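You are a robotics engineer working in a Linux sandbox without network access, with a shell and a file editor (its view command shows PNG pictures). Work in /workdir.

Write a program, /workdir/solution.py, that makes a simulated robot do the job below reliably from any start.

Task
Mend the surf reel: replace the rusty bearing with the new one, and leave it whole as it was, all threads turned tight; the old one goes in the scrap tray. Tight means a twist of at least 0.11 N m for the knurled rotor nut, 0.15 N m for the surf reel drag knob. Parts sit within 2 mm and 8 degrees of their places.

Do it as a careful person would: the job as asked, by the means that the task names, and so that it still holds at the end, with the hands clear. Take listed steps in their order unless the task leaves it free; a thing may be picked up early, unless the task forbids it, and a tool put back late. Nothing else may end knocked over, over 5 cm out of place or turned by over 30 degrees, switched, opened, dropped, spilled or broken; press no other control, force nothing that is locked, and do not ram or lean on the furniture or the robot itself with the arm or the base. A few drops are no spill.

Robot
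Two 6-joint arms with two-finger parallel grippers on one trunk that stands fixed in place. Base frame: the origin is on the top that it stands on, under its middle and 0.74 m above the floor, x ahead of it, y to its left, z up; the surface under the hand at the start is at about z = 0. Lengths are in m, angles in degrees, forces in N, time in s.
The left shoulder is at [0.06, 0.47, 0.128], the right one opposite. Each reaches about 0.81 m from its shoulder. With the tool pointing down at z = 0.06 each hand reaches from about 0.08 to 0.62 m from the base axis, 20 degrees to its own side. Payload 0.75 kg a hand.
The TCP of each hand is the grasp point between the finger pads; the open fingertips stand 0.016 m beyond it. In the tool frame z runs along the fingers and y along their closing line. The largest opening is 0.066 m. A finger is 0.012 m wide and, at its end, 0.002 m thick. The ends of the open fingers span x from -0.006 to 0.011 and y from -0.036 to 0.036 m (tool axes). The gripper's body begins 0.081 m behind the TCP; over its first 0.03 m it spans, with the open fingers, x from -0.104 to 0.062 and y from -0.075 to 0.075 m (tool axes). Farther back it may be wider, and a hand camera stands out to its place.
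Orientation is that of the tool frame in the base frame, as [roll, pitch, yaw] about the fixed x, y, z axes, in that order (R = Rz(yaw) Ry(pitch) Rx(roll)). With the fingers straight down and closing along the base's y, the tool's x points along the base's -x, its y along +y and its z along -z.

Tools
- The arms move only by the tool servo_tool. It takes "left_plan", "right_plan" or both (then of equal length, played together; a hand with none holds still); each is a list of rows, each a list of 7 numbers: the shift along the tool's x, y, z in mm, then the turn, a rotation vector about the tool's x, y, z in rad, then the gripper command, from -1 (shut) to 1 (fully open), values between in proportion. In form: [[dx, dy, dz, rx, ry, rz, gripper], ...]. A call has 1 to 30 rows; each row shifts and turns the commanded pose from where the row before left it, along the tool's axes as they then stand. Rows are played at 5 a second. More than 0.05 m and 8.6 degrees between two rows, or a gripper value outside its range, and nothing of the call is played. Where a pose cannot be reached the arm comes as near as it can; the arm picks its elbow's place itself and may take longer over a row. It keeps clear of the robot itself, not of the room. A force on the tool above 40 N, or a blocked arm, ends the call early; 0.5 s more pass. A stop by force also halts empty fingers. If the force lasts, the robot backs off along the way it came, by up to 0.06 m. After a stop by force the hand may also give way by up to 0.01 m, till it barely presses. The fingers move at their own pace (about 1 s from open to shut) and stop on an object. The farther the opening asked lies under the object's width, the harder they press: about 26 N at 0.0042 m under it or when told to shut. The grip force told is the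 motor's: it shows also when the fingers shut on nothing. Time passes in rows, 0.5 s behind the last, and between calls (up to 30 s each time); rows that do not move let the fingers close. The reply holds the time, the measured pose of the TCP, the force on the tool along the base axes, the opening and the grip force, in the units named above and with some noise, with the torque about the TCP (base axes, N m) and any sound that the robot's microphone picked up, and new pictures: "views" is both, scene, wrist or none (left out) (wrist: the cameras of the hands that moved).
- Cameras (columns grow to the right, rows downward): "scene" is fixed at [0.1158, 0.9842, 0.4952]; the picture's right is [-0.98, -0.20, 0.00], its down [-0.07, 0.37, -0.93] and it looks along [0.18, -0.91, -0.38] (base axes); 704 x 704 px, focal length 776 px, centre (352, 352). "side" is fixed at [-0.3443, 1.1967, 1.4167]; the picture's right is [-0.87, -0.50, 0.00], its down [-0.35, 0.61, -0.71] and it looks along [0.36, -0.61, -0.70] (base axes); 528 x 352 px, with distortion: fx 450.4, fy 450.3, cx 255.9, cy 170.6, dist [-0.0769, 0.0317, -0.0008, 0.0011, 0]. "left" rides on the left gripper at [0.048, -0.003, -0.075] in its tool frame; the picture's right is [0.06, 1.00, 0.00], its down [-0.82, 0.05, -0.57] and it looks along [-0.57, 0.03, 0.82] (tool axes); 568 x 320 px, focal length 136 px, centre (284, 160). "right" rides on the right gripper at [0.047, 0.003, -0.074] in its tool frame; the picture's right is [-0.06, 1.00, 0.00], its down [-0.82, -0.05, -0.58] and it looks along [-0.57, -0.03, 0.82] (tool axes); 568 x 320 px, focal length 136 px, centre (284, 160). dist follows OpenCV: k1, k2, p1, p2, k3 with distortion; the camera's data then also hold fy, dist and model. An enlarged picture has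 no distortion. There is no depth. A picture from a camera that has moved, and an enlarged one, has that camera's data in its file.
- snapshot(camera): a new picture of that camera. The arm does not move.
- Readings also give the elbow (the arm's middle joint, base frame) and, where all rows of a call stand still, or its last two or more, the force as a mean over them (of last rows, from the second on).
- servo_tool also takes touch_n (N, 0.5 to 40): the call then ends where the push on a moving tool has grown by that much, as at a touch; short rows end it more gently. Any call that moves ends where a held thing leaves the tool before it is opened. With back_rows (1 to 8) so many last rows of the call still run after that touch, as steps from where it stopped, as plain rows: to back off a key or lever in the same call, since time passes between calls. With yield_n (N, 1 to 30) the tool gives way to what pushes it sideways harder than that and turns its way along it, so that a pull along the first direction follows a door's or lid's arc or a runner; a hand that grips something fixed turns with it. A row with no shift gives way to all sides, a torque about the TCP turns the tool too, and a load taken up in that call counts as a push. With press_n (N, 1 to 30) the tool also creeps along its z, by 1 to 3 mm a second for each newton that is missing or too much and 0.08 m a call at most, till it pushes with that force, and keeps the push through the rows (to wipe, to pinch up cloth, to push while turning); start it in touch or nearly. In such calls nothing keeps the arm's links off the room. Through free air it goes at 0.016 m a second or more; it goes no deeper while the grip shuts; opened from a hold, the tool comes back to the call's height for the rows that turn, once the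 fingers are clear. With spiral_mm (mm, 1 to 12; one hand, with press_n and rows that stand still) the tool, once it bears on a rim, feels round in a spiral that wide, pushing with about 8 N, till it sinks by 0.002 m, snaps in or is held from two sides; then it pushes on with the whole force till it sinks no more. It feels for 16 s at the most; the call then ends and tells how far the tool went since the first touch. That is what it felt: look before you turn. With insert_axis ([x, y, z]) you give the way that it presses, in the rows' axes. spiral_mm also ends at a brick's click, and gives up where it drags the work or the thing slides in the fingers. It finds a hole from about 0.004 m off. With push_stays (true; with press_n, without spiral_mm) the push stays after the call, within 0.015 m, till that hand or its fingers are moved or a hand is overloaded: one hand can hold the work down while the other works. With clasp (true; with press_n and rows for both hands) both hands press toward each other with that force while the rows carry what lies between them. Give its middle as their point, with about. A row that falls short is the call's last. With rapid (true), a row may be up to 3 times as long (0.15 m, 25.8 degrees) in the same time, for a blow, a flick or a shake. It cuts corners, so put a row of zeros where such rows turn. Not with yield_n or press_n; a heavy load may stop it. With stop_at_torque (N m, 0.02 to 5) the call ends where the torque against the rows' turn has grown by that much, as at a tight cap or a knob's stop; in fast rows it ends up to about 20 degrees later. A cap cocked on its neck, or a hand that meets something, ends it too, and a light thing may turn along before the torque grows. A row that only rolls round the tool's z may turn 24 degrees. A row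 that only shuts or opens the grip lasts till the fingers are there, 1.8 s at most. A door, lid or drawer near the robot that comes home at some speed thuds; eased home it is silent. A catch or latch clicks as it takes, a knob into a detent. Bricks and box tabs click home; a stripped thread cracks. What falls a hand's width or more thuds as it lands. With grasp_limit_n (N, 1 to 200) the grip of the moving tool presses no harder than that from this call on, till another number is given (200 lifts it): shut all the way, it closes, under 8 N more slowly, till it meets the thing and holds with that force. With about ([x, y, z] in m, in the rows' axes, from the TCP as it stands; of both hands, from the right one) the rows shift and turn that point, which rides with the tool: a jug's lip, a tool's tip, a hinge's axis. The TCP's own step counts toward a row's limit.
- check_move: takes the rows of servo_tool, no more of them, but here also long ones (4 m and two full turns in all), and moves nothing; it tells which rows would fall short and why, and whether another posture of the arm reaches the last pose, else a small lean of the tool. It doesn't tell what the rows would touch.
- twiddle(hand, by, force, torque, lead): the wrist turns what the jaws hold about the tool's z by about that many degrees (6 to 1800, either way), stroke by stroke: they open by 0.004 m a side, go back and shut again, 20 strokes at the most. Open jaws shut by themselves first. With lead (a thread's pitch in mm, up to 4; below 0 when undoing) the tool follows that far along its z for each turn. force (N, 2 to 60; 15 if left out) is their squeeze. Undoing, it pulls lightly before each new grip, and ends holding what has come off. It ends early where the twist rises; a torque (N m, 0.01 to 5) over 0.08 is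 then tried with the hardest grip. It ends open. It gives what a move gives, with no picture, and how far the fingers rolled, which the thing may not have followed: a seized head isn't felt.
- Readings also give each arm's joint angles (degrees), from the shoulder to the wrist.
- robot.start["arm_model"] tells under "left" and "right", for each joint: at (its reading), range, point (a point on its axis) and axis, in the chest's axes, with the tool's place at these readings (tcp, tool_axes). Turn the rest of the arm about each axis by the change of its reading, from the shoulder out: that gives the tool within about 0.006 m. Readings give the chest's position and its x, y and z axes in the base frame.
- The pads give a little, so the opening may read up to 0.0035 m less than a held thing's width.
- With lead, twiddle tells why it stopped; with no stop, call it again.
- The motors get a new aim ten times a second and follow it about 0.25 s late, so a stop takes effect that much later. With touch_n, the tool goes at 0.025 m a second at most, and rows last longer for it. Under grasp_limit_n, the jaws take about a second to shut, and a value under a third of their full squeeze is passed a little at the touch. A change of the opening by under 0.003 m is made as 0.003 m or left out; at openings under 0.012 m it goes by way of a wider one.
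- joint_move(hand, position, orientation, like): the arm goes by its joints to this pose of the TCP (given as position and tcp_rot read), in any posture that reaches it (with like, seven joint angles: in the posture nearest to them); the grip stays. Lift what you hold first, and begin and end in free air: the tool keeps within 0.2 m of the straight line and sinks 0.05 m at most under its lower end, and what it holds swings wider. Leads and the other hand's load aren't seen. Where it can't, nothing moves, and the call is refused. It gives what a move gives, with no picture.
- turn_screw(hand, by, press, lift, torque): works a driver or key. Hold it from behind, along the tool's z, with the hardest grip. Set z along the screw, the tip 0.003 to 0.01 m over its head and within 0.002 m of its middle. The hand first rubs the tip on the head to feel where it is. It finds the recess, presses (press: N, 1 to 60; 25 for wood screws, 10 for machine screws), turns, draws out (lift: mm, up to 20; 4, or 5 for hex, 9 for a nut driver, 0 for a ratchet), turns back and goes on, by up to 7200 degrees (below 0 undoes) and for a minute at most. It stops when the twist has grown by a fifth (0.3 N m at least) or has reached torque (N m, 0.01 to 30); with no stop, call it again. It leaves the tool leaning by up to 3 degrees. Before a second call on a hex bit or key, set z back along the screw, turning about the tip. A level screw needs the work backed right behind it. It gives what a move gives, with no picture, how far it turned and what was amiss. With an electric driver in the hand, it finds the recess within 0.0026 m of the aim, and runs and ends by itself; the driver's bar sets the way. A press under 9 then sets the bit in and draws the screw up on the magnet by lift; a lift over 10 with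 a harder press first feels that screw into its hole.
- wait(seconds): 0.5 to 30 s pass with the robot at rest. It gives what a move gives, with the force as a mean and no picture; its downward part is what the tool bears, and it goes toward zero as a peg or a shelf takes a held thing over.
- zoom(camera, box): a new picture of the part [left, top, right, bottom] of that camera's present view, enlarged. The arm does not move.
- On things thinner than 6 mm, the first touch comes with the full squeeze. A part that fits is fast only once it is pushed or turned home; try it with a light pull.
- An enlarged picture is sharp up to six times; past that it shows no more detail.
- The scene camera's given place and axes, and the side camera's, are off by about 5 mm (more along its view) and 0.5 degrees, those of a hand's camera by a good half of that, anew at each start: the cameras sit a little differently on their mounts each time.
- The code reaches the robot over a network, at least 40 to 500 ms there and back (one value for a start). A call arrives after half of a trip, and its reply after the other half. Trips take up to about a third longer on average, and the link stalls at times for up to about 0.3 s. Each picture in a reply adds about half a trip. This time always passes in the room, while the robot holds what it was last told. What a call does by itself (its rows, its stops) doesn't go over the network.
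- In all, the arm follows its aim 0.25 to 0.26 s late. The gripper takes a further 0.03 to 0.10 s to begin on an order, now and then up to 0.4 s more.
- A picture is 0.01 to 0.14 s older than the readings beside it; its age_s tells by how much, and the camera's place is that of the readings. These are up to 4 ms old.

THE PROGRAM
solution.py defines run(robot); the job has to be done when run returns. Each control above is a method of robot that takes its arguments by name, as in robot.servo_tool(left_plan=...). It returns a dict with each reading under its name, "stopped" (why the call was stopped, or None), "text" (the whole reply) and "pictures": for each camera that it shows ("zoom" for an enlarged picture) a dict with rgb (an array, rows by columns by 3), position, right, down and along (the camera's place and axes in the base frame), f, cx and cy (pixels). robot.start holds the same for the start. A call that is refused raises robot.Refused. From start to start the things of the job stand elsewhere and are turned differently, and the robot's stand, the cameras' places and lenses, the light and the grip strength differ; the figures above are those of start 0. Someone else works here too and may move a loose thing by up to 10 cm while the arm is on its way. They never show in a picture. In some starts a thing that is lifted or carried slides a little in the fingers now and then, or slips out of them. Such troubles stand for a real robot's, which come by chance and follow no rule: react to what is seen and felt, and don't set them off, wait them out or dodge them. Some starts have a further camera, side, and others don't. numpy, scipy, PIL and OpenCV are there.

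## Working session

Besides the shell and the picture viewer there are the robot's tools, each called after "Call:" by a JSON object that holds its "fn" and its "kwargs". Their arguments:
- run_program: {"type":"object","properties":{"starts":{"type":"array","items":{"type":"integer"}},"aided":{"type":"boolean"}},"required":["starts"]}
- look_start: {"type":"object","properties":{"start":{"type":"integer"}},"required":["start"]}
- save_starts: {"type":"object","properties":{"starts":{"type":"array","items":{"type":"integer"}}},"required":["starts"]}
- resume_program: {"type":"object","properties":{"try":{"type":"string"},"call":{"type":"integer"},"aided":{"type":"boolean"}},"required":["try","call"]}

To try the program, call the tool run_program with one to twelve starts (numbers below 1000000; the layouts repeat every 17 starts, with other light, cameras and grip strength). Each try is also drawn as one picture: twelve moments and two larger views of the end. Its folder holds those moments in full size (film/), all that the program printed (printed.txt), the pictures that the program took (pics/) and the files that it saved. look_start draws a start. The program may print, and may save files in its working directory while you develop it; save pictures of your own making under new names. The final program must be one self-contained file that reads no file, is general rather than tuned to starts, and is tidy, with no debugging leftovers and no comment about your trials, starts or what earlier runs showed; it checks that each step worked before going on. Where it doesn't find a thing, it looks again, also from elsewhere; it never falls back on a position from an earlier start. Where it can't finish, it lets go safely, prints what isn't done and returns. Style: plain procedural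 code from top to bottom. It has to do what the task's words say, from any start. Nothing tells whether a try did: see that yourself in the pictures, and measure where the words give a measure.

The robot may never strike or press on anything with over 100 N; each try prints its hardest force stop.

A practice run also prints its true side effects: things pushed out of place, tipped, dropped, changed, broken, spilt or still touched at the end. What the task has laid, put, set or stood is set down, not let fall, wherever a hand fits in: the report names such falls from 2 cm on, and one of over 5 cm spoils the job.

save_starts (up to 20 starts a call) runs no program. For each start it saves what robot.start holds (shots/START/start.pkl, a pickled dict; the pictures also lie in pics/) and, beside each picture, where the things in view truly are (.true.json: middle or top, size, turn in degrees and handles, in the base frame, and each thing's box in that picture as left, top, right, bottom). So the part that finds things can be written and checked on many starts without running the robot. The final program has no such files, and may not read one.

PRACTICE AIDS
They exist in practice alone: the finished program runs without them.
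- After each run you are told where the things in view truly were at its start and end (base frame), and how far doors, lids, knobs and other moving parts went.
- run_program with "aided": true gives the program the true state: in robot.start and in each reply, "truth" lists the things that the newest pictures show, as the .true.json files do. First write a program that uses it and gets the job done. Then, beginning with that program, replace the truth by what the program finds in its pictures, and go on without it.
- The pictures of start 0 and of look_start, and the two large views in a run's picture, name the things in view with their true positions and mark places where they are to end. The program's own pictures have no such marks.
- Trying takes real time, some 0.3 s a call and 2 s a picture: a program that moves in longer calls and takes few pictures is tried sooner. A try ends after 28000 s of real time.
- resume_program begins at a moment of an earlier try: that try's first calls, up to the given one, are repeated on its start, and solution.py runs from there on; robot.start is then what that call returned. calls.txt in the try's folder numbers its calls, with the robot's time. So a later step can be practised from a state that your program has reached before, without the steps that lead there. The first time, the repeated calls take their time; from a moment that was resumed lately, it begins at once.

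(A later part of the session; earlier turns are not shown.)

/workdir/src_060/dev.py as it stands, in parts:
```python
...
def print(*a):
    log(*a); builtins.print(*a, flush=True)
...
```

```bash
cd /workdir && md5sum solution.py final_062.py && wc -l solution.py && cat verify2.py && ls
```

```text
d3f577e52df46d5e538154cd19a9bf5a  solution.py
d3f577e52df46d5e538154cd19a9bf5a  final_062.py
2196 solution.py
from verify import *
R = sys.argv[1]; ims = []; labels = []
for s in map(int, sys.argv[2:]):
    run = '%s_start%d' % (R, s); x, y = REEL[s % 17]
    T, p = tray_pics(run, s)
    P = pics(run)
    # the picture of the tray after the bearing was laid down
    T = [t for t in T if 'zoom' in t[1] and 300 < t[0] < 700]
    n0, f, c = T[-1]
    row = [(crop(f, c, p, .07), '%d #%d' % (s, n0))]
    at = [(n, f, c) for n, f, c in P if n > n0 and np.hypot(c['position'][0] - x, c['position'][1] - y) < .07 and .255 < c['position'][2] < .295]
    print(s, [(n, round(c['f'])) for n, f, c in at])
    for n, f, c in at[:11]:
        im = cv2.imread(f); row.append((im[:, 124:444], n))
    row += [(np.zeros((200, 200, 3), np.uint8), '')] * (12 - len(row))
    ims += [r[0] for r in row]; labels += [r[1] for r in row]
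cv2.imwrite('v.png', mont(ims, 12, 130, labels))
__pycache__
ba1.py
ba2.py
drops.pkl
e.py
ed.py
empty.py
ev.sh
fake.py
final_057.py
final_060.py
final_062.py
fing1.py
fing2.py
fits
fp.py
geo.py
kin1.py
kin2.py
layouts.pkl
lg.sh
lib.py
lib0.py
log.txt
m.png
m1.py
map.png
mk.sh
mont.py
p1.py
p2.py
p3.py
p4.py
pics
q1.py
q2.py
q3.py
q4.py
q5.py
q6.py
q7.py
runs
shots
sl.sh
solution.py
src
src_043plus
src_044
src_047
src_052
src_056
src_058
src_060
start0
t.py
t1.py
t2.py
t3.py
t4.py
t5.py
tidy.py
ts4.pkl
v
v.png
verify.py
verify2.py
x.py
x1.py
x2.py
x3.py
x4.py
x5.py
x6.py
x7.py
x8.py
xh.py
y.py
y2.py
y3.py
y4.py
y5.py
y6.py
y7.py
y8.py
```

```bash
cd /workdir && python3 verify2.py 062 1036 1037 1038 1039 1040 1041 1042 1043 1044 1045 1046 1047; ls runs | grep 062; ls runs/062_start1039 runs/062_start1039/film
```

```text
1036 [(468, 704), (552, 752), (631, 289), (632, 331), (655, 668), (784, 824), (786, 289), (787, 333), (807, 766), (836, 775), (881, 414), (900, 558), (1146, 582), (1149, 330)]
1037 [(732, 262), (733, 319), (755, 651), (896, 824), (898, 264), (899, 320), (920, 752), (942, 745), (955, 753), (975, 745), (994, 816), (1045, 436), (1076, 538), (1291, 630), (1294, 320)]
1038 [(526, 716), (572, 766), (577, 816), (635, 293), (636, 335), (654, 693), (770, 816), (772, 293), (773, 336), (792, 794), (812, 791), (866, 423), (888, 566), (1132, 590), (1136, 340)]
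1039 [(475, 698), (523, 816), (593, 273), (594, 326), (614, 682), (756, 808), (761, 275), (762, 328), (782, 775), (813, 824), (866, 441), (884, 558), (909, 553), (919, 558), (1160, 652), (1163, 326)]
1040 [(442, 680), (485, 740), (554, 279), (555, 322), (577, 661), (705, 816), (707, 276), (708, 321), (726, 752), (743, 752), (771, 753), (821, 404), (839, 550), (1061, 574), (1065, 327)]
1041 [(438, 728), (488, 760), (561, 292), (562, 337), (585, 686), (742, 816), (745, 297), (746, 341), (764, 794), (786, 780), (794, 808), (844, 423), (868, 578), (1087, 606), (1090, 341)]
1042 [(509, 738), (561, 824), (620, 287), (621, 341), (643, 693), (760, 824), (762, 287), (763, 343), (766, 291), (767, 344), (782, 289), (783, 344), (801, 807), (833, 824), (884, 469), (903, 574), (1135, 672), (1138, 341)]
1043 [(447, 740), (489, 752), (511, 455), (550, 297), (551, 346), (571, 704), (733, 816), (736, 297), (737, 340), (740, 299), (741, 346), (756, 295), (757, 340), (779, 808), (810, 780), (870, 428), (893, 582), (1129, 605), (1132, 344)]
1044 [(493, 738), (542, 816), (602, 289), (603, 343), (626, 704), (779, 816), (782, 296), (783, 349), (806, 808), (829, 816), (880, 469), (912, 574), (1150, 682), (1153, 348)]
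1045 [(448, 716), (498, 766), (559, 295), (560, 338), (583, 692), (702, 816), (704, 297), (705, 341), (721, 799), (744, 791), (793, 426), (811, 574), (1027, 598), (1031, 341)]
1046 [(496, 680), (559, 824), (590, 414), (631, 271), (632, 326), (655, 661), (770, 816), (772, 266), (773, 321), (776, 267), (777, 323), (800, 269), (801, 323), (821, 752), (842, 816), (886, 443), (908, 539), (1137, 646), (1141, 323)]
1047 [(437, 753), (484, 775), (546, 305), (547, 354), (567, 724), (644, 704), (785, 824), (787, 303), (788, 352), (806, 808), (839, 794), (903, 436), (928, 582), (1147, 620), (1150, 357)]
062_start1036
062_start1037
062_start1038
062_start1039
062_start1040
062_start1041
062_start1042
062_start1043
062_start1044
062_start1045
062_start1046
062_start1047
runs/062_start1039:
calls.txt
film
film.png
pics
printed.txt
solution.py

runs/062_start1039/film:
00_0s.png
01_55s.png
02_95s.png
03_152s.png
04_234s.png
05_330s.png
06_512s.png
07_667s.png
08_821s.png
09_1011s.png
10_1180s.png
11_1451s.png
```

View /workdir/v.png

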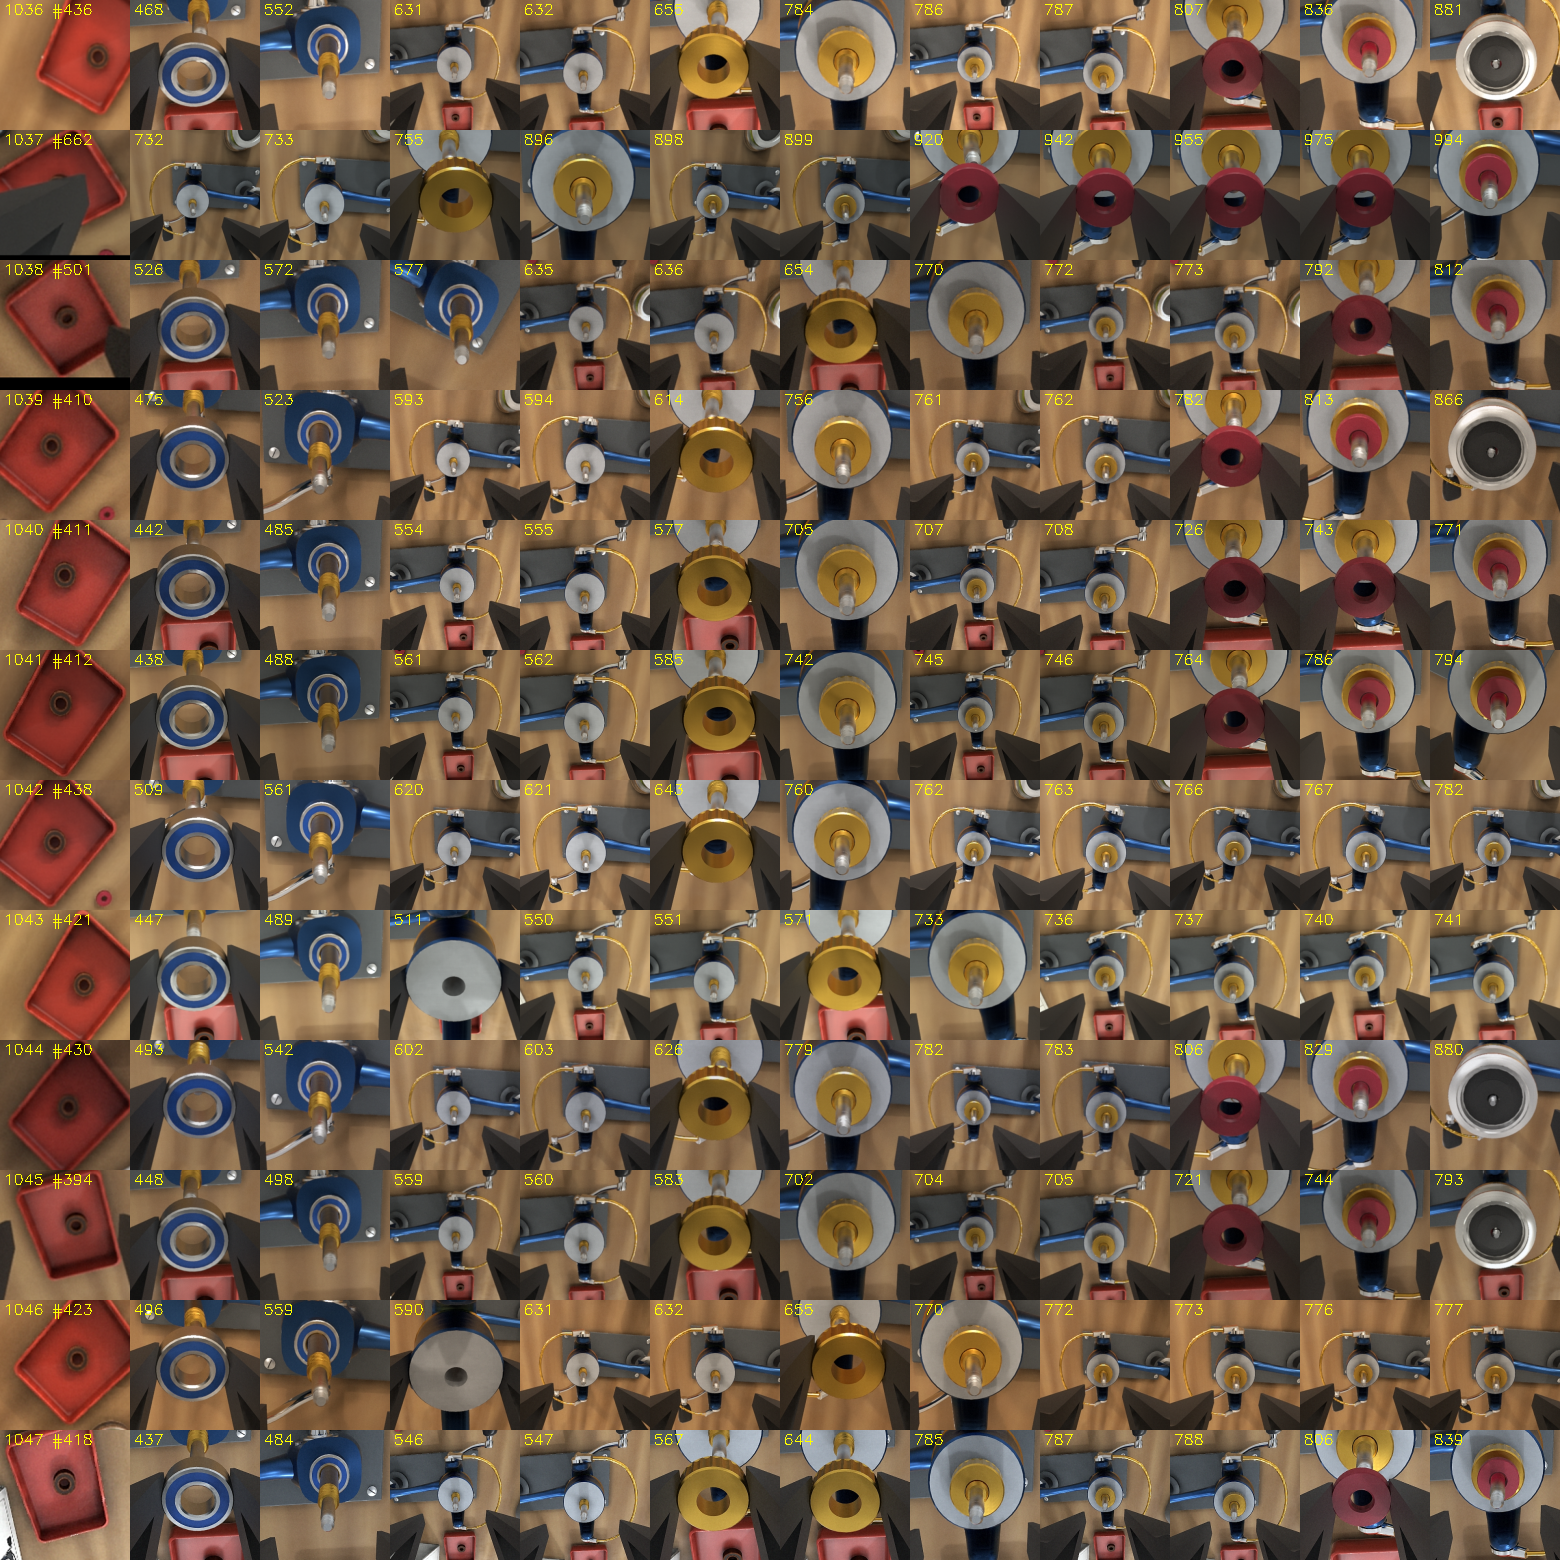

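View /workdir/runs/062_start1039/film.png

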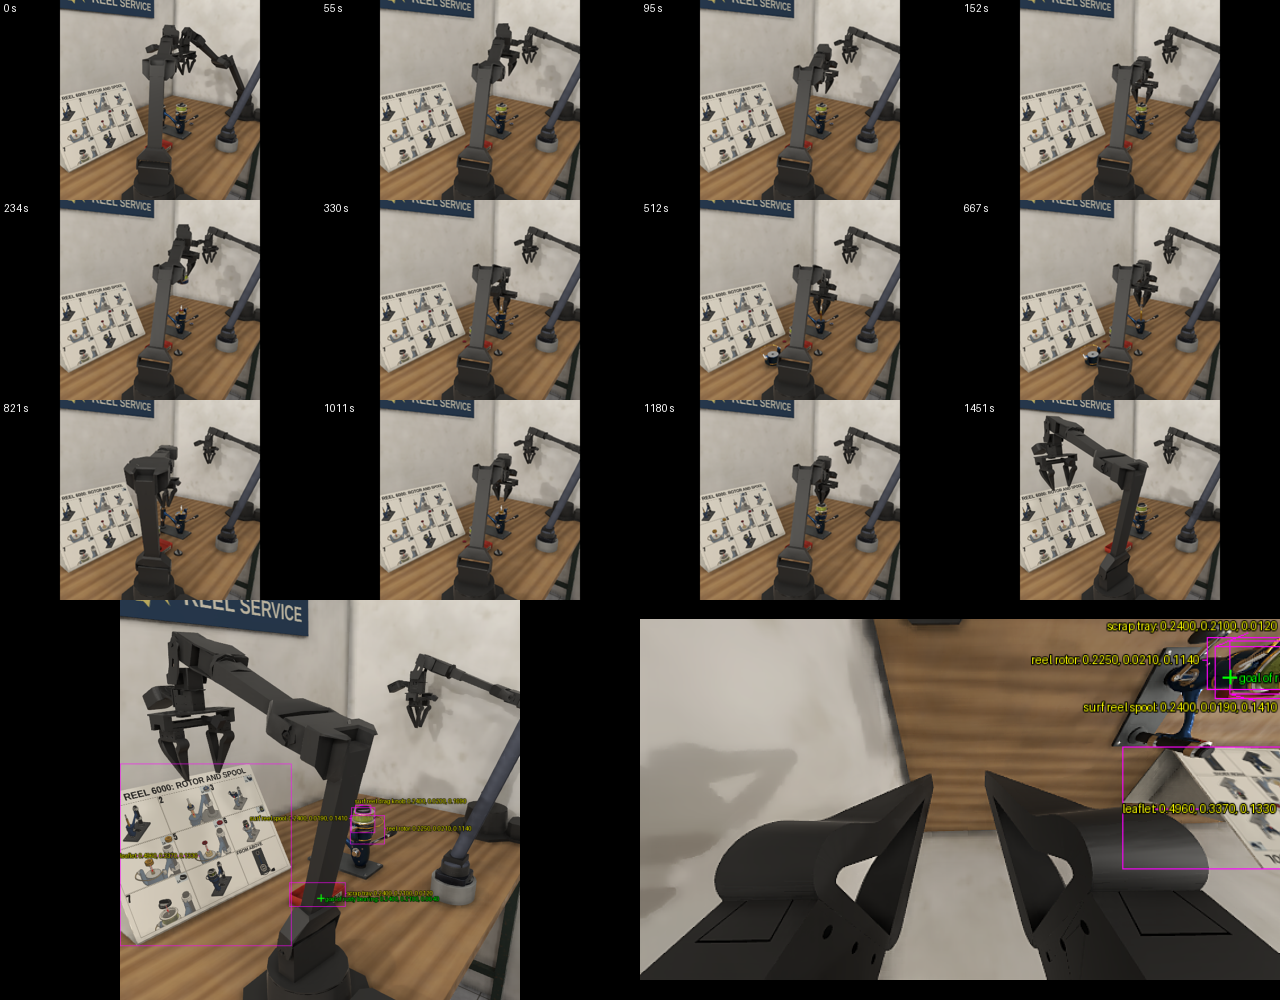

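```bash
cd /workdir && for s in 1036 1037 1038 1039 1040 1041 1042 1043 1044 1045 1046 1047; do echo "== $s"; cat runs/062_start$s/printed.txt | cut -c1-200 | head -30; done; grep -n "open(\|pickle\|truth\|imwrite\|np.load" solution.py | head; python3 -c "import ast;ast.parse(open('/workdir/solution.py').read());print('ok')"; cmp solution.py runs/062_start1039/solution.py && echo same
```

```text
== 1036
The reel is mended.
== 1037
Trying again: stopped in row 11 (left hand): the held thing left the tool; the commanded pose is now the measured one
Trying again: the fingers did not close on the rotor
Trying again: the fingers did not close on the rotor
The reel is mended.
== 1038
Trying again: stopped in row 5 (right hand): the held thing left the tool; the commanded pose is now the measured one
Trying again: the new bearing is not where it was
The reel is mended.
== 1039
The reel is mended.
== 1040
The reel is mended.
== 1041
Trying again: the rotor is not where it was
The reel is mended.
== 1042
The reel is mended.
== 1043
The reel is mended.
== 1044
The reel is mended.
== 1045
The reel is mended.
== 1046
The reel is mended.
== 1047
Trying again: the rotor nut has slid in the fingers
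Trying again: the spool is not where it was
The reel is mended.
ok
same
```

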